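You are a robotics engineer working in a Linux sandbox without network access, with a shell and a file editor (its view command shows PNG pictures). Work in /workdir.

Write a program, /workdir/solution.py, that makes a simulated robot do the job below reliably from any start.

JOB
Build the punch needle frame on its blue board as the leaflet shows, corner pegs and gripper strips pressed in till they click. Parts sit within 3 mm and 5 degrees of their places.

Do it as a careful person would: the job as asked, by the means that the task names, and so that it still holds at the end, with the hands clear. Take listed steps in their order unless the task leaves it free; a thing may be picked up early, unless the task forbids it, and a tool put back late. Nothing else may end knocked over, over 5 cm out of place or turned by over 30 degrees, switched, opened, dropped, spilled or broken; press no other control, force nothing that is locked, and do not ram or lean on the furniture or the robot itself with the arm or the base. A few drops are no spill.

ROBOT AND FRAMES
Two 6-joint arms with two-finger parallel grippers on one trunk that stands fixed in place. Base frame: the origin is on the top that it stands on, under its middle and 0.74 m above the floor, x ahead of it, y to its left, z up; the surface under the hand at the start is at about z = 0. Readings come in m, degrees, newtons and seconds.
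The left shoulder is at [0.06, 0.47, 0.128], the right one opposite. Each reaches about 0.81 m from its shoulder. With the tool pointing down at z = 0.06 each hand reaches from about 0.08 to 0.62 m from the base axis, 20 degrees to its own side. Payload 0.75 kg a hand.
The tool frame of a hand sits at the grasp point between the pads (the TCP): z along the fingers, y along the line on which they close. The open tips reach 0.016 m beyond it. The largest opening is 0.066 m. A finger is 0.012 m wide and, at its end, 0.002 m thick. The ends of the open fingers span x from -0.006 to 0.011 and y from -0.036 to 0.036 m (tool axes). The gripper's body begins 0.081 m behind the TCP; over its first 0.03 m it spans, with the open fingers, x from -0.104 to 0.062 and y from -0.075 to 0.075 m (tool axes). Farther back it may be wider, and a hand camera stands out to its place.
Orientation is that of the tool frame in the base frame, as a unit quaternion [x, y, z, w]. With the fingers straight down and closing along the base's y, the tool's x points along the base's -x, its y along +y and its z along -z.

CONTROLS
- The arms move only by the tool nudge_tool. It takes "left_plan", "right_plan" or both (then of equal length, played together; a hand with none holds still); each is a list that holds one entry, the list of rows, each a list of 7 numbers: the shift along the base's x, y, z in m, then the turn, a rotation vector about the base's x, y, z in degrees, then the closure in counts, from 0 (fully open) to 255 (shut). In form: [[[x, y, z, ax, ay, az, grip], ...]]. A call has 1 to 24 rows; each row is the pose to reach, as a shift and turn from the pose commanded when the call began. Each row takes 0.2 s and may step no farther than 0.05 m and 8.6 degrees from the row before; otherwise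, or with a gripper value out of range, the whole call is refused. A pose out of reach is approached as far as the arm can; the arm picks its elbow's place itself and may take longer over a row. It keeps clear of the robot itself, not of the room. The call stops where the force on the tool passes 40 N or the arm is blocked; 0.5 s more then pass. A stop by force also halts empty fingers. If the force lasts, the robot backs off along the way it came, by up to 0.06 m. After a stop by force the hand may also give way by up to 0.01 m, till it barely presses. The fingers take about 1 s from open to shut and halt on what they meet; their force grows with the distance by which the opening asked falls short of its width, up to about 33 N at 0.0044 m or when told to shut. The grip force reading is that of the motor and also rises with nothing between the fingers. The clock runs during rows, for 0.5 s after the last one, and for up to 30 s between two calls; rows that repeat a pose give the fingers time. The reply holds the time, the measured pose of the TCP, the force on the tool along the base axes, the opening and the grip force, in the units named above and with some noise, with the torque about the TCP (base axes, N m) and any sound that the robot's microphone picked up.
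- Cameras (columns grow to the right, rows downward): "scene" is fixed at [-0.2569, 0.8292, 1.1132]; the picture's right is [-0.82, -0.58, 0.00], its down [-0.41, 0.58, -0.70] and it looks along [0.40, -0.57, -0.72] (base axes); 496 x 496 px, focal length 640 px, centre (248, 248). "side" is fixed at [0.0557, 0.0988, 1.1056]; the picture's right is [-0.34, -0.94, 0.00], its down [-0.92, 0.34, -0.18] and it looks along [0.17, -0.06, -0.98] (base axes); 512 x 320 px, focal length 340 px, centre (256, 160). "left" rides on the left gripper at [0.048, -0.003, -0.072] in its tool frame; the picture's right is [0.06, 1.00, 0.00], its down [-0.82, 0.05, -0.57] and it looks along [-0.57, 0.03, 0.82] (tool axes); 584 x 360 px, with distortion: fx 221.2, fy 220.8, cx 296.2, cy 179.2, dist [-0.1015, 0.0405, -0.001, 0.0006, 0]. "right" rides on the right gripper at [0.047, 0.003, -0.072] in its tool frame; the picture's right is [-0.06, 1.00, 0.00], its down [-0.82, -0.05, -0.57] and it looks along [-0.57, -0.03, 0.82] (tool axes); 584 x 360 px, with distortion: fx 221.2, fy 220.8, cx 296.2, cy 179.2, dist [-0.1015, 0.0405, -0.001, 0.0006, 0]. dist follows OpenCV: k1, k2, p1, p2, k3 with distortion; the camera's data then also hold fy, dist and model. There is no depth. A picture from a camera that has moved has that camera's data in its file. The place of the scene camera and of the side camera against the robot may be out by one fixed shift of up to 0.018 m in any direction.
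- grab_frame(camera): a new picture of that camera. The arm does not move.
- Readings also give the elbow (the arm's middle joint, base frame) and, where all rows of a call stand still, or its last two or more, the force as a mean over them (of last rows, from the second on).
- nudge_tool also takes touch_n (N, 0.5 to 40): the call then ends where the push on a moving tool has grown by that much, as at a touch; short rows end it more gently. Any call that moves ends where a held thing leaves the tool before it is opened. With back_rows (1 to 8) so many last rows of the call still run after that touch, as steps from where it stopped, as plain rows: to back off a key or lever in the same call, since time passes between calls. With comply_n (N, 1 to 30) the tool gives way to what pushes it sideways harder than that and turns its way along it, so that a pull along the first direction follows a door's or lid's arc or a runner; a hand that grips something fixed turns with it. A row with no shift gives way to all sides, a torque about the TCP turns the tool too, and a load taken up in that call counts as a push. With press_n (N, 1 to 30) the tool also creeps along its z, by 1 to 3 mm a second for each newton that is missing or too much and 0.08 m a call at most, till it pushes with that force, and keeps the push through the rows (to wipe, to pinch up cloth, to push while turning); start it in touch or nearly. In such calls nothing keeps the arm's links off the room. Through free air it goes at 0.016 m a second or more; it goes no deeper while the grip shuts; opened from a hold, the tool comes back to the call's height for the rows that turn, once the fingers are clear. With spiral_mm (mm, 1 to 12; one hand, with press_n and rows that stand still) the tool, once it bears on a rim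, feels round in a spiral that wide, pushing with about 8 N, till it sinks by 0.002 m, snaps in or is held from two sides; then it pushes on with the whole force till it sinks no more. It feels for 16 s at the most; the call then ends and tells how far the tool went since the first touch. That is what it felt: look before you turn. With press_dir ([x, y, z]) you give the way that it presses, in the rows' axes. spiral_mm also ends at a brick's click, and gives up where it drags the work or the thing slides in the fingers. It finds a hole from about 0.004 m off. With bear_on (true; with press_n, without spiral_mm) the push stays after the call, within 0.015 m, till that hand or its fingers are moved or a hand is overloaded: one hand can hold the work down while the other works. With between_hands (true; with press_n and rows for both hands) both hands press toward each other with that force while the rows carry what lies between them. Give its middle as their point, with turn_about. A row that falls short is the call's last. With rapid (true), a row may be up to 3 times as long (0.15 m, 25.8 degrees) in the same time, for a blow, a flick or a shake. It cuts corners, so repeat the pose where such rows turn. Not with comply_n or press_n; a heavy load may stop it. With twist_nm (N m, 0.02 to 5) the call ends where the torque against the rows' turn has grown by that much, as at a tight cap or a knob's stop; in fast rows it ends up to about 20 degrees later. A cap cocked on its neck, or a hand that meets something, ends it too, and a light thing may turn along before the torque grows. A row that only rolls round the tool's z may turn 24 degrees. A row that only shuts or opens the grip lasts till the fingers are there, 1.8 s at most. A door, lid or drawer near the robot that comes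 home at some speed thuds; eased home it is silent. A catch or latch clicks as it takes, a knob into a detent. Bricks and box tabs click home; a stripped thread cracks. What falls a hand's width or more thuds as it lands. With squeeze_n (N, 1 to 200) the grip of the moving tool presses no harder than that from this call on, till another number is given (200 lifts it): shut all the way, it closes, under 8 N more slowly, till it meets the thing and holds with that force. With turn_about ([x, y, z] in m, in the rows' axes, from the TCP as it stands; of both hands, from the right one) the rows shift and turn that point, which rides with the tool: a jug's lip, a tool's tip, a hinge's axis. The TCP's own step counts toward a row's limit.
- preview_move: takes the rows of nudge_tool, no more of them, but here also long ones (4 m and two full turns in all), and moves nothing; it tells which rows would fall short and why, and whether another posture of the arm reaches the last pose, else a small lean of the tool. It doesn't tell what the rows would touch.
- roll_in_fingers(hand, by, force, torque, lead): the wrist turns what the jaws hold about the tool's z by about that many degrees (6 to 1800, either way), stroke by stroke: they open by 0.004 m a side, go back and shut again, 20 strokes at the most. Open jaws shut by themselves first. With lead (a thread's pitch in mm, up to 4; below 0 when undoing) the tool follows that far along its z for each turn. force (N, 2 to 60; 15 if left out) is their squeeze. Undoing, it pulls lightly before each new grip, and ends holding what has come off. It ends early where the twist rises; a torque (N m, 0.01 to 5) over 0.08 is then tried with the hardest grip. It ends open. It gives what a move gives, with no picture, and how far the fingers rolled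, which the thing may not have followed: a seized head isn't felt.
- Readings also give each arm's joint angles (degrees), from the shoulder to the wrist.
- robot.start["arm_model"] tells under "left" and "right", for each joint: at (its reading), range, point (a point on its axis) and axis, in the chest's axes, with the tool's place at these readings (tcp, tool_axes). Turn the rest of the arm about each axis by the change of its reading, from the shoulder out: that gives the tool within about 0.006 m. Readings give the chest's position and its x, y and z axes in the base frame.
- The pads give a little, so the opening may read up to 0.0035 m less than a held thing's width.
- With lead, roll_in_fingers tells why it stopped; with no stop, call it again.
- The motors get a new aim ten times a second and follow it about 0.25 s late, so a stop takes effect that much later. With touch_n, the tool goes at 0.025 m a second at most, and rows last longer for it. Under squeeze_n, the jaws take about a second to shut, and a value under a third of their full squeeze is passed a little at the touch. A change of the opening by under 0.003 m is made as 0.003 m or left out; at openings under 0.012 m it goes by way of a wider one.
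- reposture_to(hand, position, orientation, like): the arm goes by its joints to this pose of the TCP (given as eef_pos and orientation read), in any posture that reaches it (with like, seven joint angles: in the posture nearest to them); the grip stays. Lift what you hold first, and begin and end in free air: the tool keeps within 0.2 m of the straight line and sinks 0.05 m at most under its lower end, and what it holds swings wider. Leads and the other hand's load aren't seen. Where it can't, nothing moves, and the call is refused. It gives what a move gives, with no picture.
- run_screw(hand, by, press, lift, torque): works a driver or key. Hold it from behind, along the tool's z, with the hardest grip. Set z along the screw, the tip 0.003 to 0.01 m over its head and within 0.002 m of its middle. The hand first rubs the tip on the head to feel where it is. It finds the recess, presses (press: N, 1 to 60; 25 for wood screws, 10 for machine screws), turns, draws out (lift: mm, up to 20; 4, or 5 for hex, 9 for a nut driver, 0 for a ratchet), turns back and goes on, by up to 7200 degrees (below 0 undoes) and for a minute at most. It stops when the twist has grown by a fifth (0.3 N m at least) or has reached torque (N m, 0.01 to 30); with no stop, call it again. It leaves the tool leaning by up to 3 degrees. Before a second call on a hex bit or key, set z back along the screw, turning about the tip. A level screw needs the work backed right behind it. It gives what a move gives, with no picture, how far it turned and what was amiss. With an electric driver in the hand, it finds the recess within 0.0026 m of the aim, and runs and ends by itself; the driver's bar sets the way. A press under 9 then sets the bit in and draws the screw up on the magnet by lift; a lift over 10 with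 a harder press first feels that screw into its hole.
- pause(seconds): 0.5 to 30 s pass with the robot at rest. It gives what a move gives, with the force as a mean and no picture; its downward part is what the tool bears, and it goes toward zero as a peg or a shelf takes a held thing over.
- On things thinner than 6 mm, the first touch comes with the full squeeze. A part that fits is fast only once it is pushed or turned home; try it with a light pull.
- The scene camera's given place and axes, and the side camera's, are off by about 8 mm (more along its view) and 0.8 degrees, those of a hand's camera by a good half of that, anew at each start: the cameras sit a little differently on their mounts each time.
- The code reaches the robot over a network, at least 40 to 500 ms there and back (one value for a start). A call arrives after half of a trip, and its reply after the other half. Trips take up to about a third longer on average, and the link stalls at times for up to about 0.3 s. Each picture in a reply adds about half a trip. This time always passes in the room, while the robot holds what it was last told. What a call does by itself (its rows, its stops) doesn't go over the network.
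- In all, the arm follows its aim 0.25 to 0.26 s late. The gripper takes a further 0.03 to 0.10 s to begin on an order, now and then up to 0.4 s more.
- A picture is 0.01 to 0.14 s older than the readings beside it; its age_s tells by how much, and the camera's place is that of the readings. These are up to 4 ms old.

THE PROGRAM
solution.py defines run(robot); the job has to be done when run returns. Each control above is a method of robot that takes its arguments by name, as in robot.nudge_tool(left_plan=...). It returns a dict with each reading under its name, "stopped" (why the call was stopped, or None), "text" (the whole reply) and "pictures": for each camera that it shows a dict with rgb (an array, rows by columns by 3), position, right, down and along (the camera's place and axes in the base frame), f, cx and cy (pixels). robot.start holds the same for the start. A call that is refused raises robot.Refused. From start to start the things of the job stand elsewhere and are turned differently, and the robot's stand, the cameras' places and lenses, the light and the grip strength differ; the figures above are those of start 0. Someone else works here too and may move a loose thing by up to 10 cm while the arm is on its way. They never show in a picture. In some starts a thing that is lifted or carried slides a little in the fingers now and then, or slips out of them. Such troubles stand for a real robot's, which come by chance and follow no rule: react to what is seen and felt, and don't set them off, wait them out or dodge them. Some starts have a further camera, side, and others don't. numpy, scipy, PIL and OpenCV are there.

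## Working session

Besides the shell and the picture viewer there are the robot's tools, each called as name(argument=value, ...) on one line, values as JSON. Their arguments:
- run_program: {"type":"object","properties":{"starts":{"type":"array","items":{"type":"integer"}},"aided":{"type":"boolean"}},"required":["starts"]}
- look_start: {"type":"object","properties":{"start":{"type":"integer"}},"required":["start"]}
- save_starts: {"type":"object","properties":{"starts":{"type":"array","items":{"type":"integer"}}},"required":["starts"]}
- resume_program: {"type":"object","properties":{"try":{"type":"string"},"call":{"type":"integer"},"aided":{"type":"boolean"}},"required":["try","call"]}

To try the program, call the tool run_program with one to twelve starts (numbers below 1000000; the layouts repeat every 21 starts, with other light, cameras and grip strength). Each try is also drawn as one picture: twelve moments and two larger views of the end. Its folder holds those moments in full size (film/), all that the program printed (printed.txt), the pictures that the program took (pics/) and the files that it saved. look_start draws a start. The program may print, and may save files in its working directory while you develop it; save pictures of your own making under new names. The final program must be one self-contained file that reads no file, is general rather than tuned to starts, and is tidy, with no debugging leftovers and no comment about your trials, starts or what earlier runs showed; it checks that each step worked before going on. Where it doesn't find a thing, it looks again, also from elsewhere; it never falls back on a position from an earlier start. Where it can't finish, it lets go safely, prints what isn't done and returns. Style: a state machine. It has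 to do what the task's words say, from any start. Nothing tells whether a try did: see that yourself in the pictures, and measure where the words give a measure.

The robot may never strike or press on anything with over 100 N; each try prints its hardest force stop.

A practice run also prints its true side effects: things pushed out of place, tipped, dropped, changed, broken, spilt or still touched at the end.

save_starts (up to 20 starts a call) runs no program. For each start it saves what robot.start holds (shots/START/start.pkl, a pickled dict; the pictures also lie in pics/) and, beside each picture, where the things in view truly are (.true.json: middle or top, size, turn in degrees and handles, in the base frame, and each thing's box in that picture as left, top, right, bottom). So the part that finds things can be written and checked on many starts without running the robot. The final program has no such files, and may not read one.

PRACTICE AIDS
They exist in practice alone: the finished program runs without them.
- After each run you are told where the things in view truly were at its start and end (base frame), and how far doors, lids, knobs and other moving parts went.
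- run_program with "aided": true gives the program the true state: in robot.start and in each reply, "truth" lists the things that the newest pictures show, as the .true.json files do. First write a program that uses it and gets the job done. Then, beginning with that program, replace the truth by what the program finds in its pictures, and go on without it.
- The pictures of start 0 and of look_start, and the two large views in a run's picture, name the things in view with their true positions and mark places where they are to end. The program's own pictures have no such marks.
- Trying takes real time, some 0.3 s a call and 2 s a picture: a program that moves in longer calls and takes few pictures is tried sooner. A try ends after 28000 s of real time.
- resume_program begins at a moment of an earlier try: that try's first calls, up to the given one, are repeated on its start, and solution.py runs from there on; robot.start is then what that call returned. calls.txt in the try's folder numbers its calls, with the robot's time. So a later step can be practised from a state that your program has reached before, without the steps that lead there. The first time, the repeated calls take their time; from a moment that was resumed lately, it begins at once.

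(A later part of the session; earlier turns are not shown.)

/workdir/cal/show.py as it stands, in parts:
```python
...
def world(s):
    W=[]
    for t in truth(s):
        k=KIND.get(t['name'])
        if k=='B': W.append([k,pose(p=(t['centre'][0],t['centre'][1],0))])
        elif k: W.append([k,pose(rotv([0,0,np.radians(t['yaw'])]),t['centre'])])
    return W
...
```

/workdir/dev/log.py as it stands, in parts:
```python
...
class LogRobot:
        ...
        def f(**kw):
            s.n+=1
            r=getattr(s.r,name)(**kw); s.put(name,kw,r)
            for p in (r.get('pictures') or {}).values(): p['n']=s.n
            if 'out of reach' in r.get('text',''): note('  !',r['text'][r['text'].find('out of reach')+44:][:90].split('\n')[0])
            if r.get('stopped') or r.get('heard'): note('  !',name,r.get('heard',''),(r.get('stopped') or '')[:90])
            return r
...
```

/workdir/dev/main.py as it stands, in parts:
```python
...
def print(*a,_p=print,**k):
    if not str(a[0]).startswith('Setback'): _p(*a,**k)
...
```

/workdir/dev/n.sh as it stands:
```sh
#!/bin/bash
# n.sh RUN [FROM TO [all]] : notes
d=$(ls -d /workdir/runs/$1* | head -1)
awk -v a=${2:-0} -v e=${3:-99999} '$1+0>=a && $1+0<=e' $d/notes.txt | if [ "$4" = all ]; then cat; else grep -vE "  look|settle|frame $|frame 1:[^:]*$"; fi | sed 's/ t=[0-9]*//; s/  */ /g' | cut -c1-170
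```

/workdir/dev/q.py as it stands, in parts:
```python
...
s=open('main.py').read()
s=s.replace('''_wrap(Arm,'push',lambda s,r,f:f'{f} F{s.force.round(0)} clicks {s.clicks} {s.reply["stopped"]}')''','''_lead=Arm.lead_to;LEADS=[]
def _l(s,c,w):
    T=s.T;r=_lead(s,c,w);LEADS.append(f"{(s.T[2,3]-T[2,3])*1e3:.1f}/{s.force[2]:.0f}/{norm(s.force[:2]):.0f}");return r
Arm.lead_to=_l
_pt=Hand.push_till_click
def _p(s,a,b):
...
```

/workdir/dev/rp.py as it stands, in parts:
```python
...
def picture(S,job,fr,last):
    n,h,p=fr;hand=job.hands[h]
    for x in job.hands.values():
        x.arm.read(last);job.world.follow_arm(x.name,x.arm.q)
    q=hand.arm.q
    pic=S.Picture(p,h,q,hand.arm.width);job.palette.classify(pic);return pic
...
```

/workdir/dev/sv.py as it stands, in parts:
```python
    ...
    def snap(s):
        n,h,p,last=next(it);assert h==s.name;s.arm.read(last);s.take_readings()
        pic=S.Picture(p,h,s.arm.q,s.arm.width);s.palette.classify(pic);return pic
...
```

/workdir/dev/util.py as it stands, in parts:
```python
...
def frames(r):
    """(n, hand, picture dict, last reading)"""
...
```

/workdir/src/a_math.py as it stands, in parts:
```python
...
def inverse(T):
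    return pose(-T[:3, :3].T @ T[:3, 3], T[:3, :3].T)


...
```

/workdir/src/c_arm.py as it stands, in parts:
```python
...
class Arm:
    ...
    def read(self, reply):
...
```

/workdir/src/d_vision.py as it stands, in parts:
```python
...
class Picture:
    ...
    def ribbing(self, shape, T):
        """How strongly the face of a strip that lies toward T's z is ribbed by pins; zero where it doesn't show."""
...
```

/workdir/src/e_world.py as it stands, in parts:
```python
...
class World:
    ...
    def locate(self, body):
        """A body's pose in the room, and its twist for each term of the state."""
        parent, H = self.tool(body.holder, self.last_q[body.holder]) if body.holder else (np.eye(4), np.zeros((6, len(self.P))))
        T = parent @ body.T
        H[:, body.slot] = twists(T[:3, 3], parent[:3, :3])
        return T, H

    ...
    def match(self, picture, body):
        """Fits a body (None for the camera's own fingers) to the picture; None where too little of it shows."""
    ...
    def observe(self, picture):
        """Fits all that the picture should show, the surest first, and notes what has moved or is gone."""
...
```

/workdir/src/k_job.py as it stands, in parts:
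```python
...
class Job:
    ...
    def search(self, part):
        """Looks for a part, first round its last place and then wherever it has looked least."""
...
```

```bash
cd /workdir && grep -n "def ribbing" -A 24 src/d_vision.py; sed -n 1,60p src/b_shapes.py; cat src/c_arm.py | sed -n 60,161p
```

```text
52:    def ribbing(self, shape, T):
53-        """How strongly the face of a strip that lies toward T's z is ribbed by pins; zero where it doesn't show."""
54-        along, across = np.meshgrid(np.arange(-100, 100) * 0.0005, np.arange(-10, 11) * 0.0005)
55-        local = carry(inverse(self.camera) @ T, np.dstack([along, across, np.full_like(along, STRIP_WIDTH / 2)]))
56-        pixels = self.project(local)
57-        shown = (self.room_at(local) > 3) & (lookup(self.chances[shape.stuff], pixels) > 60)
58-        window = np.hanning(200) * cv2.blur(shown.astype(float), (21, 1)) ** 2 * (self.room_at(local) > 3)
59-        if unit(carry(inverse(T), self.camera[:3, 3]) - Z * STRIP_WIDTH / 2)[2] < 0.35 or window.mean() < 0.1:
60-            return 0.0
61-        tone = lookup(self.tone, pixels).mean(2)
62-        waves = np.exp(2j * np.pi * np.outer(along[0], np.linspace(0.93, 1.07, 7) / PIN_PITCH))
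63-        power = abs((tone / cv2.blur(tone, (21, 1)) - 1) * window @ waves) ** 2
64-        return np.median(np.sqrt(power.reshape(3, 7, -1).mean(1).max(1))) / window.sum(1).mean()
65-
66-
67-class Palette:
68-    """Tells the materials by their colours, taken against the felt's so that a camera's tint drops out.
69-
70-    A colour is its log brightness, log red over green and log blue over green. Each row gives a material,
71-    a weight, a mean colour and the lower triangle of the root of its covariance."""
72-
73-    SHADES = (
74-        (FELT, 0.25, (-0.31, 0.04, -0.03), (0.174, 0.001, 0.040, 0.003, -0.018, 0.028)),
75-        (FELT, 1.75, (0.01, 0.01, 0.00), (0.124, 0.003, 0.032, 0.001, -0.014, 0.017)),
76-        (WOOD, 0.15, (0.15, 0.58, -0.75), (0.239, -0.019, 0.037, 0.042, -0.044, 0.047)),

# ------------------------------------------------------------------ shapes

FELT, WOOD, ORANGE, RED, GREEN, BROWN, ROBOT, OTHER = range(8)

BOARD_TOP = 0.008
FELT_HALF = np.array([0.1408, 0.4262])
BOARD_HALF = np.array([0.145, 0.43])
RACK_CENTRE, RACK_HALF, RACK_PITCH = np.array([-0.013, -0.3855, 0.0195]), np.array([0.1073, 0.015, 0.0115]), 0.058
BAR_WIDTH, BAR_HEIGHT, NOTCH_WIDTH, HOLE_RADIUS = 0.030, 0.024, 0.0308, 0.0042
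LONG_NOTCH, SHORT_NOTCH = 0.100, 0.080
GROOVE_WIDTH, GROOVE_DEPTH = 0.0155, 0.004
STRIP_WIDTH, STRIP_HEIGHT, PIN_PITCH = 0.014, 0.0115, 0.0035
HEAD_RADIUS, HEAD_LENGTH, SHANK_RADIUS, SHANK_LENGTH = 0.009, 0.014, 0.004, 0.021
SITE_HALF = np.array([0.13, 0.11])
FINGER_TIP = np.array([0.0035, 0.0, 0.0155])
SAMPLE_STEP, BEVEL = 0.002, 0.00013


class Shape:
    """Points on a thing's edges, each with its tangent and the normals of the two faces that meet there,
    and the boxes that the thing fills."""

    def __init__(self, stuff):
        self.stuff = stuff
        self.samples, self.boxes = [], []

    def edge(self, a, b, first, second, outline=True, stuff=None):
        a, b = np.array([a, b]) - BEVEL * outline * (first + second)
        count = max(2, round(norm(b - a) / SAMPLE_STEP))
        for i in range(count):
            self.samples.append((a + (b - a) * (i + 0.5) / count, unit(b - a), first, second, outline,
                                 self.stuff if stuff is None else stuff, i - count // 2, norm(b - a) / count))

    def ring(self, centre, radius, first, facing, outline, count=16):
        for i in range(count):
            out = turn(Z * 2 * np.pi * i / count) @ X
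            self.samples.append((centre + radius * out, np.cross(Z, out), first, facing * out, outline,
                                 self.stuff, i, 4 * np.pi * radius / count))

    def prism(self, profile, width, centre=(0, 0, 0), stuff=None):
        """A profile in x and z, anticlockwise, drawn out along y."""
        corners = np.array([(x, 0, z) for x, z in profile]) + centre
        ends = np.roll(corners, -1, axis=0)
        normals = np.cross(Y, unit(ends - corners))
        for a, b, normal, earlier in zip(corners, ends, normals, np.roll(normals, 1, axis=0)):
            for side in (Y, -Y):
                self.edge(a + side * width / 2, b + side * width / 2, normal, side, stuff=stuff)
            self.edge(a - Y * width / 2, a + Y * width / 2, normal, earlier, np.cross(normal, earlier)[1] > 0, stuff)

    def block(self, half, centre=(0, 0, 0), stuff=None):
        x, y, z = half
        self.prism([(-x, -z), (x, -z), (x, z), (-x, z)], 2 * y, centre, stuff)
        self.boxes.append(np.r_[np.subtract(centre, half), np.add(centre, half)])

    def done(self, low, high):
        (self.point, self.tangent, self.first, self.second,
         self.outline, self.stuffs, self.rank, self.spacing) = map(np.array, zip(*self.samples))
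        self.boxes, self.low, self.high = np.array(self.boxes), np.array(low), np.array(high)
        self.corners = np.array(list(itertools.product(*zip(low, high))))
            torque[joint] = lever[0] * axes[joint, 1] - lever[1] * axes[joint, 0]
        return torque


class Arm:
    """Moves one arm in the terms of its own readings, making up for the friction in its joints."""

    def __init__(self, robot, name):
        self.robot, self.name = robot, name
        start = robot.start
        self.chain = Chain(start["arm_model"][name], np.array(start["chest position"]))
        self.grip, self.clicked = 0, False
        self.read(start)
        self.command, self.way, self.extra_play = self.q, np.zeros(6), np.zeros(6)

    def read(self, reply):
        self.reply = reply
        self.clicked |= any(sound in (reply.get("heard") or "") for sound in ("snap", "click"))
        R = Rotation.from_quat(reply[self.name + "_orientation"]).as_matrix()
        self.T = pose(reply[self.name + "_eef_pos"], R)
        self.q = self.chain.inverse(self.T)
        self.width = reply[self.name + "_grip_width"]
        self.force = np.array(reply.get(self.name + "_mean force", reply[self.name + "_ft_force"]))

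    def play(self, q):
        """By how much each joint's command must lead before the joint moves."""
        return PLAY + self.extra_play + PLAY_PER_NM * abs(self.chain.gravity(q))

    def steps_to(self, commands):
        """The shifts and turns from the present command to others, with the arm's sag made up for."""
        origin, *aims = (self.chain.forward(q - SAG_PER_NM * self.chain.gravity(q))[0] for q in (self.command, *commands))
        return [step_between(origin, aim) for aim in aims]

    def send(self, steps, **options):
        """Plays shifts and turns from the present command; false if the arm was stopped or fell short."""
        rows = [[*map(float, s[:3]), *map(float, s[3:] / DEG), int(self.grip)] for s in steps]
        try:
            self.read(self.robot.nudge_tool(**{self.name + "_plan": [rows]}, **options))
        except self.robot.Refused as refusal:
            raise Setback(f"a move of the {self.name} arm was refused") from refusal
        if self.reply["stopped"] or "out of reach" in self.reply["text"]:
            self.command, self.way = self.q + SHOULDER * self.play(self.q), SHOULDER
            return False
        return True

    def rest(self, seconds=0.5):
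        self.read(self.robot.pause(seconds=seconds))

    def follow(self, postures):
        """Runs through the postures. Each joint's command leads by its play, which is learnt where it turns back."""
        before = last = self.q
        commands, way, command = [], self.way, self.command
        for q in postures:
            moving = abs(q - last) > 0.03 * DEG
            way = np.where(moving, np.sign(q - last), way)
            command = np.where(moving, q + way * self.play(q), command)
            last = np.where(moving, q, last)
            commands.append(command)
        if not self.send(self.steps_to(commands + commands[-1:])):
            return False
        went = np.clip(way * (self.q - before) / DEG, 0, 1)
        turned_back = (way * self.way < 0) & (abs(last - before) > 0.8 * DEG) & (abs(last - before).max() < 20 * DEG)
        learnt = 0.1 * turned_back * np.clip(way * (last - self.q), -PLAY, PLAY)
        self.extra_play = np.clip(self.extra_play + learnt, -PLAY / 2, PLAY)
        play = self.play(self.q)
        lead = (1 - went) * np.clip(command - self.q, -2 * play, 2 * play) + went * way * play
        self.command, self.way = self.q + lead, way
        return True

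    def lead_to(self, command, way):
        """Moves the command, whether the arm can follow it or not."""
        steps = self.steps_to(np.linspace(self.command, command, 5)[1:])
        self.command, self.way = command, way
        return self.send(steps)

    def lean(self, angle):
        """Lowers the shoulder's command alone."""
        return self.lead_to(self.command + angle * SHOULDER, np.where(SHOULDER, 1, self.way))

    def between(self, a, b, stride=0.03):
        """Postures from a to b with all joints turning evenly, a row's step apart at most."""
        poses = [self.chain.forward(q)[0] for q in np.linspace(a, b, 7)]
        steps = np.array([step_between(A, B) for A, B in zip(poses, poses[1:])])
        count = int(6 * max(norm(steps[:, :3], axis=1).max() / stride, norm(steps[:, 3:], axis=1).max() / (5.5 * DEG))) + 1
        return list(np.linspace(a, b, count + 1)[1:])

    def line(self, start, goal, stride):
        """Postures along a short straight way between two poses."""
        step = step_between(start, goal)
        count = int(max(norm(step[:3]) / stride, norm(step[3:]) / (4 * DEG))) + 1
        return [self.chain.inverse(nudged(start, step * (i + 1) / count)) for i in range(count)]

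    def run(self, postures):
        """Runs through any number of postures; false if the arm was stopped or fell short."""
        for part in np.array_split(postures, len(postures) // 22 + 1):
            if not self.follow(part) or abs(self.q - part[-1]).max() > 4 * DEG:
                return False
        return True

    def set_opening(self, width):
        self.grip = round(255 * (1 - np.clip(width / FULL_OPENING, 0, 1)))
        self.send([np.zeros(6)] * 2)
```

```bash
cd /workdir && ls runs | tail -12; grep -h "ribbing" runs/036_start13[02]/printed.txt | head -40; cat n.sh; cat dev/lk.py | head -30
```

```text
035_start132
035_start134
035_start139
035_start142
036_start127
036_start129
036_start130
036_start131
036_start132
036_start133
036_start135
036_start142
"""lk.py run n n n [-s scale] [-c x0,y0,x1,y1] [-r raw] : overlays"""
from util import *
A=sys.argv[2:];sc=1.5;crop=None;raw='-r' in A;A=[a for a in A if a!='-r']
if '-s' in A: i=A.index('-s');sc=float(A[i+1]);A=A[:i]+A[i+2:]
if '-c' in A: i=A.index('-c');crop=list(map(int,A[i+1].split(',')));A=A[:i]+A[i+2:]
d=rundir(sys.argv[1]);K={l[0]:l for l in readlog(d,'looks.pkl')}
F=sorted((f for f in glob.glob(d+'/pics/*.png') if not os.path.basename(f).startswith('000_')),key=lambda f:int(os.path.basename(f).split('_')[0]))
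G=[n for n,name,kw,r in readlog(d) if name=='grab_frame'];F=dict(zip(G,F[len(F)-len(G):]));ims=[]
for n in map(int,A):
    n=min(F,key=lambda k:abs(k-n));im=cv2.resize(cv2.imread(F[n]),None,fx=sc,fy=sc,interpolation=cv2.INTER_CUBIC)
    for b,px,ag,q in (K[n][2] if n in K and not raw else []):
        for u,a in zip(px,ag): cv2.circle(im,tuple(((u+.5)*sc).astype(int)),1,(0,255,0) if a else (0,0,255),-1)
        cv2.putText(im,f'{b}:{q:.2f}',tuple((px.mean(0)*sc).astype(int)),0,.45,(255,255,0),1)
    if crop: im=im[int(crop[1]*sc):int(crop[3]*sc),int(crop[0]*sc):int(crop[2]*sc)].copy()
    cv2.putText(im,str(n),(5,20),0,.7,(0,255,255),2);ims.append(im)
sheet(ims,'/workdir/v/a.png',max(1,min(len(ims),1800//ims[0].shape[1])))cat: n.sh: No such file or directory
```

```bash
cd /workdir && cat dev/n.sh; ls runs/036_start132 | head; cd dev; ./n.sh 036_start132 0 2000 all | grep -n -i "ribbing\|EXAMINE\|PICK\|FIT\|SETBACK" | tail -60
```

```text
#!/bin/bash
# n.sh RUN [FROM TO [all]] : notes
d=$(ls -d /workdir/runs/$1* | head -1)
awk -v a=${2:-0} -v e=${3:-99999} '$1+0>=a && $1+0<=e' $d/notes.txt | if [ "$4" = all ]; then cat; else grep -vE "  look|settle|frame $|frame 1:[^:]*$"; fi | sed 's/ t=[0-9]*//; s/  */ /g' | cut -c1-170
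calls.txt
film
film.png
log.pkl
looks.pkl
notes.txt
pics
printed.txt
snap
solution.py
119:291 FIT s3 p3 [left c0.1 o48 g[-0. 0.1 -4. ] at[0.3 0.04 0.02]]
139:342 PICK p4 [left c0.2 o48 g[ 0. 0. -3.] at]
147:357 FIT s2 p4 [left c0.1 o48 g[ 0.4 0. -4. ] at[0.3 0.23 0.02]]
167:410 PICK p9 [right c0.1 o26 g[ 4.8 0. -10. ] at]
186:463 FIT s6 p9 [left c0.2 o36 g[-1.4 -0.1 2.8] at[0.22 0.04 0.04]]
197:495 PICK p10 [right c0.1 o26 g[ 4.8 0. -10. ] at]
215:547 FIT s5 p10 [left c0.1 o36 g[-0.2 -0.1 3.7] at[0.38 0.24 0.04]]
226:573 PICK p11 [right c0.1 o26 g[ 4.8 0. -10. ] at]
244:623 FIT s4 p11 [left c0.3 o36 g[-1.9 -0. 3.9] at[0.22 0.24 0.04]]
255:649 PICK p12 [right c1.4 o20 g[ 4.7 -0.8 -10. ] at]
273:696 FIT s7 p12 [left c0.3 o36 g[-0.8 -0.1 2. ] at[0.38 0.04 0.04]]
284:728 EXAMINE p5
286:733 ribbing 16.2 (0)
287:733 ribbing 0.0 (0)
288:733 ribbing 0.0 (0)
289:733 ribbing 0.9 (0)
291:733 EXAMINE p6
293:736 ribbing 20.5 (0)
294:736 ribbing 0.0 (0)
295:736 ribbing 0.0 (0)
296:736 ribbing 0.8 (0)
298:736 PICK p5 [right c3.5 o32 g[12. 0. 0.8] at]
306:755 FIT s8 p5 [right c3.0 o32 g[10.2 -0. -0.1] at[0.22 0.14 0.04]]
328:812 PICK p6 [left c4.2 o32 g[24. 0. 0.8] at]
336:829 FIT s9 p6 [left c0.3 o32 g[24.9 -0.1 3.1] at[0.38 0.14 0.04]]
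358:885 EXAMINE p7
360:889 ribbing 0.6 (0)
361:889 ribbing 0.0 (0)
362:889 ribbing 0.0 (0)
363:889 ribbing 1.3 (0)
365:893 ribbing 0.5 (0)
366:893 ribbing 0.0 (0)
367:893 ribbing 0.0 (0)
368:893 ribbing 0.0 (0)
370:893 EXAMINE p8
372:897 ribbing 21.7 (0)
373:897 ribbing 0.0 (0)
374:897 ribbing 0.0 (0)
375:897 ribbing 0.8 (0)
377:897 PICK p8 [right c2.0 o32 g[-12. 0. 0.8] at]
385:911 FIT s11 p8 [right c1.0 o32 g[-11.4 -0. 0.8] at[0.3 0.04 0.04]]
412:980 PICK p7 [right c6.9 o32 g[42. -0. -0.8] at]
432:1035 SETBACK the short strip is not where it was
439:1049 SETBACK the short strip is not where it was
446:1067 SETBACK the short strip is not where it was
465:1116 PICK p7 [left c0.6 o32 g[-12. 0. 0.8] at]
473:1136 FIT s10 p7 [left c0.3 o32 g[-11.3 -0.1 2.6] at[0.3 0.24 0.04]]
487:1176 PICK p7 [left c1.7 o20 g[12. -0. 0.8] at]
495:1193 FIT s10 p7 [left c0.7 o32 g[11.4 -0.1 0.2] at[0.3 0.24 0.04]]
534:1298 PICK p7 [left c1.2 o22 g[-12. 0. 0.8] at]
542:1314 FIT s10 p7 [left c0.9 o32 g[-12.4 0.1 -0.2] at[0.29 0.24 0.04]]
565:1381 EXAMINE p7
567:1384 ribbing 0.8 (0)
568:1384 ribbing 0.0 (0)
569:1384 ribbing 0.0 (0)
570:1384 ribbing 18.5 (0)
572:1384 PICK p7 [left c0.2 o30 g[-42. -2. 0.] at]
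595:1442 PICK p7 [left c0.6 o32 g[-12. 0. 0.8] at]
603:1465 FIT s10 p7 [left c0.1 o32 g[-10.3 -0.1 5.4] at[0.29 0.24 0.04]]
623:1508 END cpu 69 setbacks 5
```

```bash
cd /workdir && cat dev/rp.py; sed -n 1,50p src/d_vision.py; cat dev/log.py | head -80
```

```text
"""replay of looks from a snapshot"""
from util import *
def picture(S,job,fr,last):
    n,h,p=fr;hand=job.hands[h]
    for x in job.hands.values():
        x.arm.read(last);job.world.follow_arm(x.name,x.arm.q)
    q=hand.arm.q
    pic=S.Picture(p,h,q,hand.arm.width);job.palette.classify(pic);return pic
def looks(run,n0,n1,S=None,job=None):
    if job is None: S,job=snap(f'{run}:{n0}')
    for n,h,p,last in frames(run):
        if n0<n<=n1: yield S,job,n,picture(S,job,(n,h,p),last)

# ------------------------------------------------------------------ pictures


def lookup(image, pixels):
    pixels = pixels.astype(np.float32)
    return cv2.remap(image, pixels[..., 0], pixels[..., 1], cv2.INTER_LINEAR, borderMode=cv2.BORDER_REPLICATE)


class Picture:
    """One frame of a hand camera, with the joint angles and the opening that it was taken at."""

    def __init__(self, frame, hand, q, width):
        self.hand, self.q, self.width = hand, q, width
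        self.focal = np.array([frame["f"], frame.get("fy", frame["f"])])
        self.centre = np.array([frame["cx"], frame["cy"]])
        self.dist = np.array(frame.get("dist", np.zeros(5)))
        self.rgb = frame["rgb"]
        self.size = np.array(self.rgb.shape[1::-1])
        self.tone, self.light = (cv2.GaussianBlur((self.rgb.astype(np.float32) + 4) ** power, (0, 0), 0.6) for power in (0.5, 2.2))
        self.glare = (self.rgb.min(2) > 245).astype(np.float32)
        self.chances = self.room = self.camera = None
        self.matches = {}

    def project(self, points):
        """Pixels of points in the camera's frame."""
        xy = points[..., :2] / np.maximum(points[..., 2:], 1e-4)
        k1, k2, p1, p2, k3 = self.dist
        x, y = xy[..., 0], xy[..., 1]
        r2 = np.minimum(x * x + y * y, 5)
        skewed = np.stack([2 * p1 * x * y + p2 * (r2 + 2 * x * x), p1 * (r2 + 2 * y * y) + 2 * p2 * x * y], -1)
        return (xy * (1 + r2 * (k1 + r2 * (k2 + r2 * k3)))[..., None] + skewed) * self.focal + self.centre

    def mask_fingers(self, mount):
        """Notes for each pixel how far it is from the fingers and from the picture's border."""
        free = np.ones(self.rgb.shape[:2], np.uint8)
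        for side in (1, -1):
            corners = finger_lines(self.width, side)
            corners = np.vstack([corners, corners[-1] + side * 0.12 * Y])
            pixels = self.project(carry(inverse(mount), np.linspace(corners[:-1], corners[1:], 8, axis=1).reshape(-1, 3)))
            pixels = np.vstack([pixels, (pixels[-1, 0], 900), (pixels[0, 0], 900)])
            cv2.fillPoly(free, [pixels.round().astype(np.int32)], 0)
        free[[0, -1]] = free[:, [0, -1]] = 0
        self.room = cv2.distanceTransform(free, cv2.DIST_L2, 3)

    def room_at(self, points):
        """The room round the pixels of points in the camera's frame; zero where they don't show."""
        pixels = np.clip(self.project(points), 0, self.size - 1).round().astype(int)
        ahead = (points[..., 2] > 0.02) & (norm(points[..., :2], axis=-1) < 2.1 * points[..., 2])
        return self.room[pixels[..., 1], pixels[..., 0]] * ahead

# ---- dev only
import pickle, time, os, sys, io
np.set_printoptions(suppress=True,precision=2,linewidth=200)
class LogRobot:
    def __init__(s, robot):
        s.r=robot; s.start=robot.start; s.Refused=robot.Refused; s.n=0; s.f=open('log.pkl','wb'); s.put('start',{},robot.start)
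    def put(s,name,kw,r):
        r=dict(r)
        if r.get('pictures'): r['pictures']={k:{a:b for a,b in p.items() if a!='rgb'} for k,p in r['pictures'].items()}
        pickle.dump((s.n,name,kw,r),s.f); s.f.flush()
    def __getattr__(s,name):
        def f(**kw):
            s.n+=1
            r=getattr(s.r,name)(**kw); s.put(name,kw,r)
            for p in (r.get('pictures') or {}).values(): p['n']=s.n
            if 'out of reach' in r.get('text',''): note('  !',r['text'][r['text'].find('out of reach')+44:][:90].split('\n')[0])
            if r.get('stopped') or r.get('heard'): note('  !',name,r.get('heard',''),(r.get('stopped') or '')[:90])
            return r
        return f
ROBOT_LOG=[None]
def note(*a):
    with open('notes.txt','a') as f: print(ROBOT_LOG[0].n if ROBOT_LOG[0] else '',*a,file=f)
def _by_name(n): return globals()[n]
class Dumper(pickle.Pickler):
    def persistent_id(s,o):
        if isinstance(o,type) and globals().get(o.__name__) is o and o.__module__==Dumper.__module__: return o.__name__
        if isinstance(o,LogRobot): return 'ROBOT'
        if isinstance(o,Palette): return 'PALETTE'
        if isinstance(o,Picture): return 'NONE'
class Loader(pickle.Unpickler):
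    def persistent_load(s,n): return ROBOT_LOG[0] if n=='ROBOT' else s.palette if n=='PALETTE' else None if n=='NONE' else globals()[n]
def snapshot(job,tag=''):
    os.makedirs('snap',exist_ok=True)
    with open(f'snap/{ROBOT_LOG[0].n}.pkl','wb') as f: Dumper(f).dump((job,job.palette.felts))
def load_snapshot(path):
    L=Loader(open(path,'rb'));L.palette=Palette();job,L.palette.felts=L.load();return job
_observe=World.observe
def _logged(s,pic):
    _observe(s,pic)
    if ROBOT_LOG[0] and not hasattr(pic,'logged'):
        pic.logged=1
        note('  look',pic.hand[0],' '.join(f"{s.bodies.index(b)}{'h' if b.holder else ''}:{m.quality:.2f}" for b,m in pic.matches.items()))
        with open('looks.pkl','ab') as f: pickle.dump((ROBOT_LOG[0].n,pic.hand,[(s.bodies.index(b),m.pixels.astype('f4'),m.agrees,m.quality) for b,m in pic.matches.items()],[None if b.T is None else s.locate(b)[0] for b in s.bodies],pic.camera),f)
World.observe=_logged
def begin(robot):
    robot=ROBOT_LOG[0]=LogRobot(robot)
    if robot.start['t']>0:
        path=open('/workdir/resume.txt').read().strip();job=load_snapshot(path);robot.n=int(os.path.basename(path)[:-4])
        note('resumed',path,[norm(h.arm.T[:3,3]-robot.start[h.name+'_eef_pos']).round(4) for h in job.hands.values()] if 'left_eef_pos' in robot.start else '')
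        return job
    return Job(robot)
```

```bash
cd /workdir/dev && cat > t30.py <<'EOF'
from rp import *
import re
for d in sorted(glob.glob('/workdir/runs/036_*')):
    run=os.path.basename(d);F=None
    for line in open(d+'/notes.txt'):
        m=re.match(r'(\d+) FIT s(\d+) p([5-8])',line)
        if not m: continue
        n0=int(m[1]);S,job=snap(f'{run}:{n0}');part=job.world.bodies[int(m[3])]
        F=F or frames(run);out=[]
        fr=[f for f in F if f[0]>n0 and f[1]==part.holder][:4]
        for n,h,p,last in fr:
            pic=picture(S,job,(n,h,p),last);job.world.observe(pic)
            out.append(round(1e3*pic.ribbing(part.shape,job.world.locate(part)[0]),1))
        print(run,n0,'p',m[3],(S.inverse(part.T)[:3,3]*1e3).round(),out,flush=True)
EOF
export OMP_NUM_THREADS=1; timeout 560 python3 t30.py
```

```text
036_start127 636 p 6 [ 7. -0. 15.] [np.float64(12.0), np.float64(12.8), np.float64(12.0), np.float64(13.4)]
036_start127 681 p 6 [ 3.  0. 15.] [np.float64(13.6), np.float64(13.5), np.float64(13.1), np.float64(12.0)]
036_start127 754 p 6 [ 2.  0. 15.] [np.float64(21.3), np.float64(21.1), np.float64(21.5), np.float64(20.1)]
036_start127 830 p 5 [-1.  0. 18.] [np.float64(12.7), np.float64(13.6), np.float64(14.9), np.float64(18.7)]
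036_start127 916 p 5 [-4. -0. 15.] [np.float64(9.5), np.float64(11.7), np.float64(11.5), np.float64(11.1)]
036_start127 960 p 5 [-4. -0. 14.] [np.float64(12.9), np.float64(13.1), np.float64(12.0), np.float64(12.0)]
036_start127 1010 p 5 [-3.  0. 21.] [np.float64(14.9), np.float64(13.8), np.float64(14.3), np.float64(11.9)]
036_start127 1136 p 7 [ 8. -0. 17.] [np.float64(16.8), np.float64(17.3), np.float64(16.8), np.float64(18.2)]
036_start127 1209 p 8 [-9. -0. 17.] [np.float64(10.2), np.float64(10.5), np.float64(10.1), np.float64(9.6)]
036_start129 714 p 5 [10. -0. 12.] [np.float64(12.8), np.float64(12.6), np.float64(13.3), np.float64(13.5)]
036_start129 809 p 6 [ 3. -0. 17.] [np.float64(14.1), np.float64(19.7), np.float64(14.8), np.float64(15.3)]
036_start129 918 p 7 [ 9.  0. 15.] [np.float64(12.8), np.float64(11.6), np.float64(12.0), np.float64(11.9)]
036_start129 990 p 8 [-16.   0.  18.] [np.float64(6.4), np.float64(5.9), np.float64(6.5), np.float64(7.2)]
036_start130 1128 p 5 [ 9. -0. 16.] [np.float64(12.4), np.float64(11.9), np.float64(9.6), np.float64(9.3)]
036_start130 1182 p 5 [-2.  0. 15.] [np.float64(17.6), np.float64(16.3), np.float64(17.0), np.float64(19.3)]
036_start130 1326 p 6 [ 4. -0. 17.] [np.float64(16.9), np.float64(18.0), np.float64(17.8), np.float64(18.5)]
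036_start130 1407 p 8 [-8.  0. 16.] [np.float64(11.4), np.float64(10.1), np.float64(10.5), np.float64(10.2)]
036_start130 1481 p 7 [-15.   0.  17.] [np.float64(9.8), np.float64(8.4), np.float64(7.3), np.float64(10.2)]
036_start131 1319 p 5 [ 7. -0. 13.] [np.float64(12.5), np.float64(13.2), np.float64(13.1), np.float64(9.2)]
036_start131 1394 p 6 [20. -0. 14.] [np.float64(10.1), np.float64(9.8), np.float64(8.4), np.float64(8.3)]
036_start131 1438 p 6 [20. -0. 14.] [np.float64(11.2), np.float64(11.0), np.float64(11.8), np.float64(11.2)]
036_start131 1491 p 6 [ 9.  0. 16.] [np.float64(22.6), np.float64(17.9), np.float64(23.5), np.float64(17.3)]
036_start131 1541 p 6 [ 5.  0. 17.] [np.float64(14.4), np.float64(13.3), np.float64(13.1), np.float64(13.5)]
036_start131 1608 p 6 [ 3. -0. 13.] [np.float64(15.6), np.float64(17.5), np.float64(15.8), np.float64(15.5)]
036_start131 1706 p 8 [-8.  0. 19.] [np.float64(24.1), np.float64(23.1), np.float64(27.5), np.float64(28.2)]
036_start131 1812 p 7 [ 8.  0. 18.] [np.float64(13.7), np.float64(13.1), np.float64(13.7), np.float64(14.2)]
036_start132 755 p 5 [17.  0. 15.] [np.float64(18.2), np.float64(14.2), np.float64(15.8), np.float64(16.1)]
036_start132 829 p 6 [29. -0. 16.] [np.float64(10.4), np.float64(16.7), np.float64(13.9), np.float64(12.1)]
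036_start132 911 p 8 [-12.   0.  17.] [np.float64(11.0), np.float64(9.3), np.float64(11.7), np.float64(14.1)]
036_start132 1136 p 7 [-5. -0. 26.] [np.float64(1.0), np.float64(0.9), np.float64(0.8), np.float64(0.9)]
036_start132 1193 p 7 [ 8. -0. 15.] [np.float64(0.6), np.float64(0.9), np.float64(1.1), np.float64(0.7)]
036_start132 1314 p 7 [-9.  0. 15.] [np.float64(1.0), np.float64(1.3), np.float64(0.8), np.float64(0.8)]
036_start132 1465 p 7 [-7. -0. 21.] [np.float64(15.2), np.float64(13.2), np.float64(13.5), np.float64(13.3)]
036_start133 707 p 6 [ 3. -0. 16.] [np.float64(17.9), np.float64(19.2), np.float64(16.0), np.float64(15.6)]
036_start133 783 p 5 [10.  0. 16.] [np.float64(15.8), np.float64(17.4), np.float64(18.5), np.float64(20.7)]
036_start133 864 p 5 [ 7. -0. 14.] [np.float64(14.6), np.float64(14.3), np.float64(16.9), np.float64(13.3)]
036_start133 939 p 7 [-9. -0. 16.] [np.float64(15.8), np.float64(16.5), np.float64(15.0), np.float64(16.7)]
036_start133 1045 p 8 [-9. -0. 16.] [np.float64(20.8), np.float64(20.4), np.float64(19.6), np.float64(24.0)]
036_start135 676 p 5 [12.  0. 16.] [np.float64(16.0), np.float64(17.2), np.float64(21.7), np.float64(18.7)]
036_start135 762 p 6 [11. -0. 13.] [np.float64(8.9), np.float64(10.1), np.float64(12.9), np.float64(9.0)]
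036_start135 848 p 7 [-8. -0. 17.] [np.float64(12.8), np.float64(12.6), np.float64(11.6), np.float64(15.0)]
036_start135 935 p 8 [-44.   0.  17.] [np.float64(5.4), np.float64(3.7), np.float64(3.5), np.float64(3.7)]
```

```bash
cd /workdir/dev && cat > t31.py <<'EOF'
import re,glob,os
for d in sorted(glob.glob('/workdir/runs/03[56]_*')):
    L=open(d+'/notes.txt').read().split('\n');out=[]
    for i,l in enumerate(L):
        m=re.match(r'(\d+) PICK p([1-4]) ',l)
        if m:
            for k in L[i+1:i+4]:
                if 'look' in k:
                    q=re.search(r' %s:([\d.]+)'%m[2],k);out.append(f'p{m[2]}:{q[1] if q else None}');break
    print(os.path.basename(d),*out)
EOF
python3 t31.py; cat sv.py; cat sv2.py
```

```text
035_start127 p2:0.99 p1:1.00 p3:0.97
035_start128 p1:1.00 p2:0.98 p3:1.00 p3:1.00 p4:1.00 p4:1.00
035_start130 p2:0.99 p1:0.40 p1:1.00 p3:1.00 p4:1.00 p3:0.87 p3:1.00 p4:0.47 p4:0.78
035_start131 p1:1.00 p2:1.00 p3:1.00 p1:0.97 p3:1.00 p4:0.95 p3:0.89 p4:0.91 p1:0.86 p2:0.00 p2:1.00 p1:0.80 p1:0.82 p1:0.75
035_start132 p2:1.00 p1:0.96 p3:0.90 p4:1.00 p1:0.29 p1:0.37 p1:0.17 p1:0.53 p1:0.12 p1:0.02 p1:0.13 p1:0.15 p1:0.88
035_start134 p1:0.99 p2:1.00 p4:1.00 p3:0.99
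035_start139 p1:0.93 p3:0.98 p2:0.98 p3:1.00 p4:1.00
035_start142 p1:0.13 p1:0.94 p3:1.00 p2:0.99 p4:1.00 p3:1.00 p2:0.99 p1:0.25 p2:0.68 p2:1.00 p1:0.35
036_start127 p2:0.98 p1:0.99 p3:0.95 p4:1.00
036_start129 p2:0.99 p3:1.00 p1:0.97 p3:1.00 p4:1.00
036_start130 p2:0.98 p1:0.78 p3:0.99 p3:0.89 p1:1.00 p2:0.98 p3:1.00 p4:1.00
036_start131 p2:1.00 p1:0.89 p3:1.00 p2:0.97 p3:1.00 p3:0.99 p4:0.00 p4:0.97 p4:1.00 p4:1.00 p4:1.00 p4:1.00 p1:1.00 p4:1.00 p3:1.00
036_start132 p2:1.00 p1:0.98 p3:0.94 p2:0.96 p3:0.99 p4:1.00
036_start133 p2:0.98 p1:1.00 p3:0.99 p4:1.00
036_start135 p2:0.95 p1:0.91 p3:0.16 p3:0.97 p4:0.99
036_start142 p1:0.96 p3:1.00 p2:0.98 p4:1.00 p3:1.00
"""sv.py RUN..: replays the survey's pictures through the present code and compares with the truth"""
from util import *
import time
KI={'long frame bar':'long bar','short frame bar':'short bar','long gripper strip':'long strip','short gripper strip':'short strip','corner peg':'peg'}
S=lib()
for d in sorted(x for p in sys.argv[1:] for x in glob.glob(f'/workdir/runs/{p}*')):
    L=readlog(d);F=frames(d);start=dict(L[0][3]);start['pictures']={h:p for n,h,p,_ in F if n==0}
    class R: pass
    R.start=start;job=S.Job(R);it=iter([f for f in F if f[0]]);t0=time.process_time()
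    def snap(s):
        n,h,p,last=next(it);assert h==s.name;s.arm.read(last);s.take_readings()
        pic=S.Picture(p,h,s.arm.q,s.arm.width);s.palette.classify(pic);return pic
    S.Hand.snap=snap;S.Hand.approach=lambda s,g:None
    job.survey();o=[]
    tr=[t for t in L[0][3].get('truth',[]) if t['name'] in KI] or [t for t in truth(int(d.split('start')[1])%21) if t['name'] in KI]
    for t in tr:
        c=lambda b:b.T[:3,3]-(.0035*b.T[:3,2] if b.kind=='peg' else 0)
        C=[(np.linalg.norm(c(b)-t['centre']),i) for i,b in enumerate(job.world.bodies) if b.kind==KI[t['name']] and b.T is not None]
        o.append('%d:%.0f'%(min(C)[1],min(C)[0]*1e3) if C else 'none')
    print(d[-12:],' '.join(sorted(o)),'lost',[i for i,b in enumerate(job.world.bodies) if b.T is None],'missed',[i for i,b in enumerate(job.world.bodies) if b.missed],'%.0fs'%(time.process_time()-t0),flush=True)
from util import *
import os
src=open('sv.py').read()
hook='''
_pt=S.put_to_test
def pt(world,pictures,part,T):
    q,T2=_pt(world,pictures,part,T)
    if part.kind==os.environ.get('K','long bar'): print('   ',(T[:3,3]*1e3).round(),'yaw %.0f'%(S.heading(T)/S.DEG),'tilt %.0f'%(np.arccos(T[2,2].clip(-1,1))/S.DEG),'-> q%.2f'%q,(T2[:3,3]*1e3).round(),'tilt %.0f'%(np.arccos(T2[2,2].clip(-1,1))/S.DEG))
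    return q,T2
S.put_to_test=pt
'''
exec(src.replace("S=lib()\n","S=lib()\n"+hook))
```

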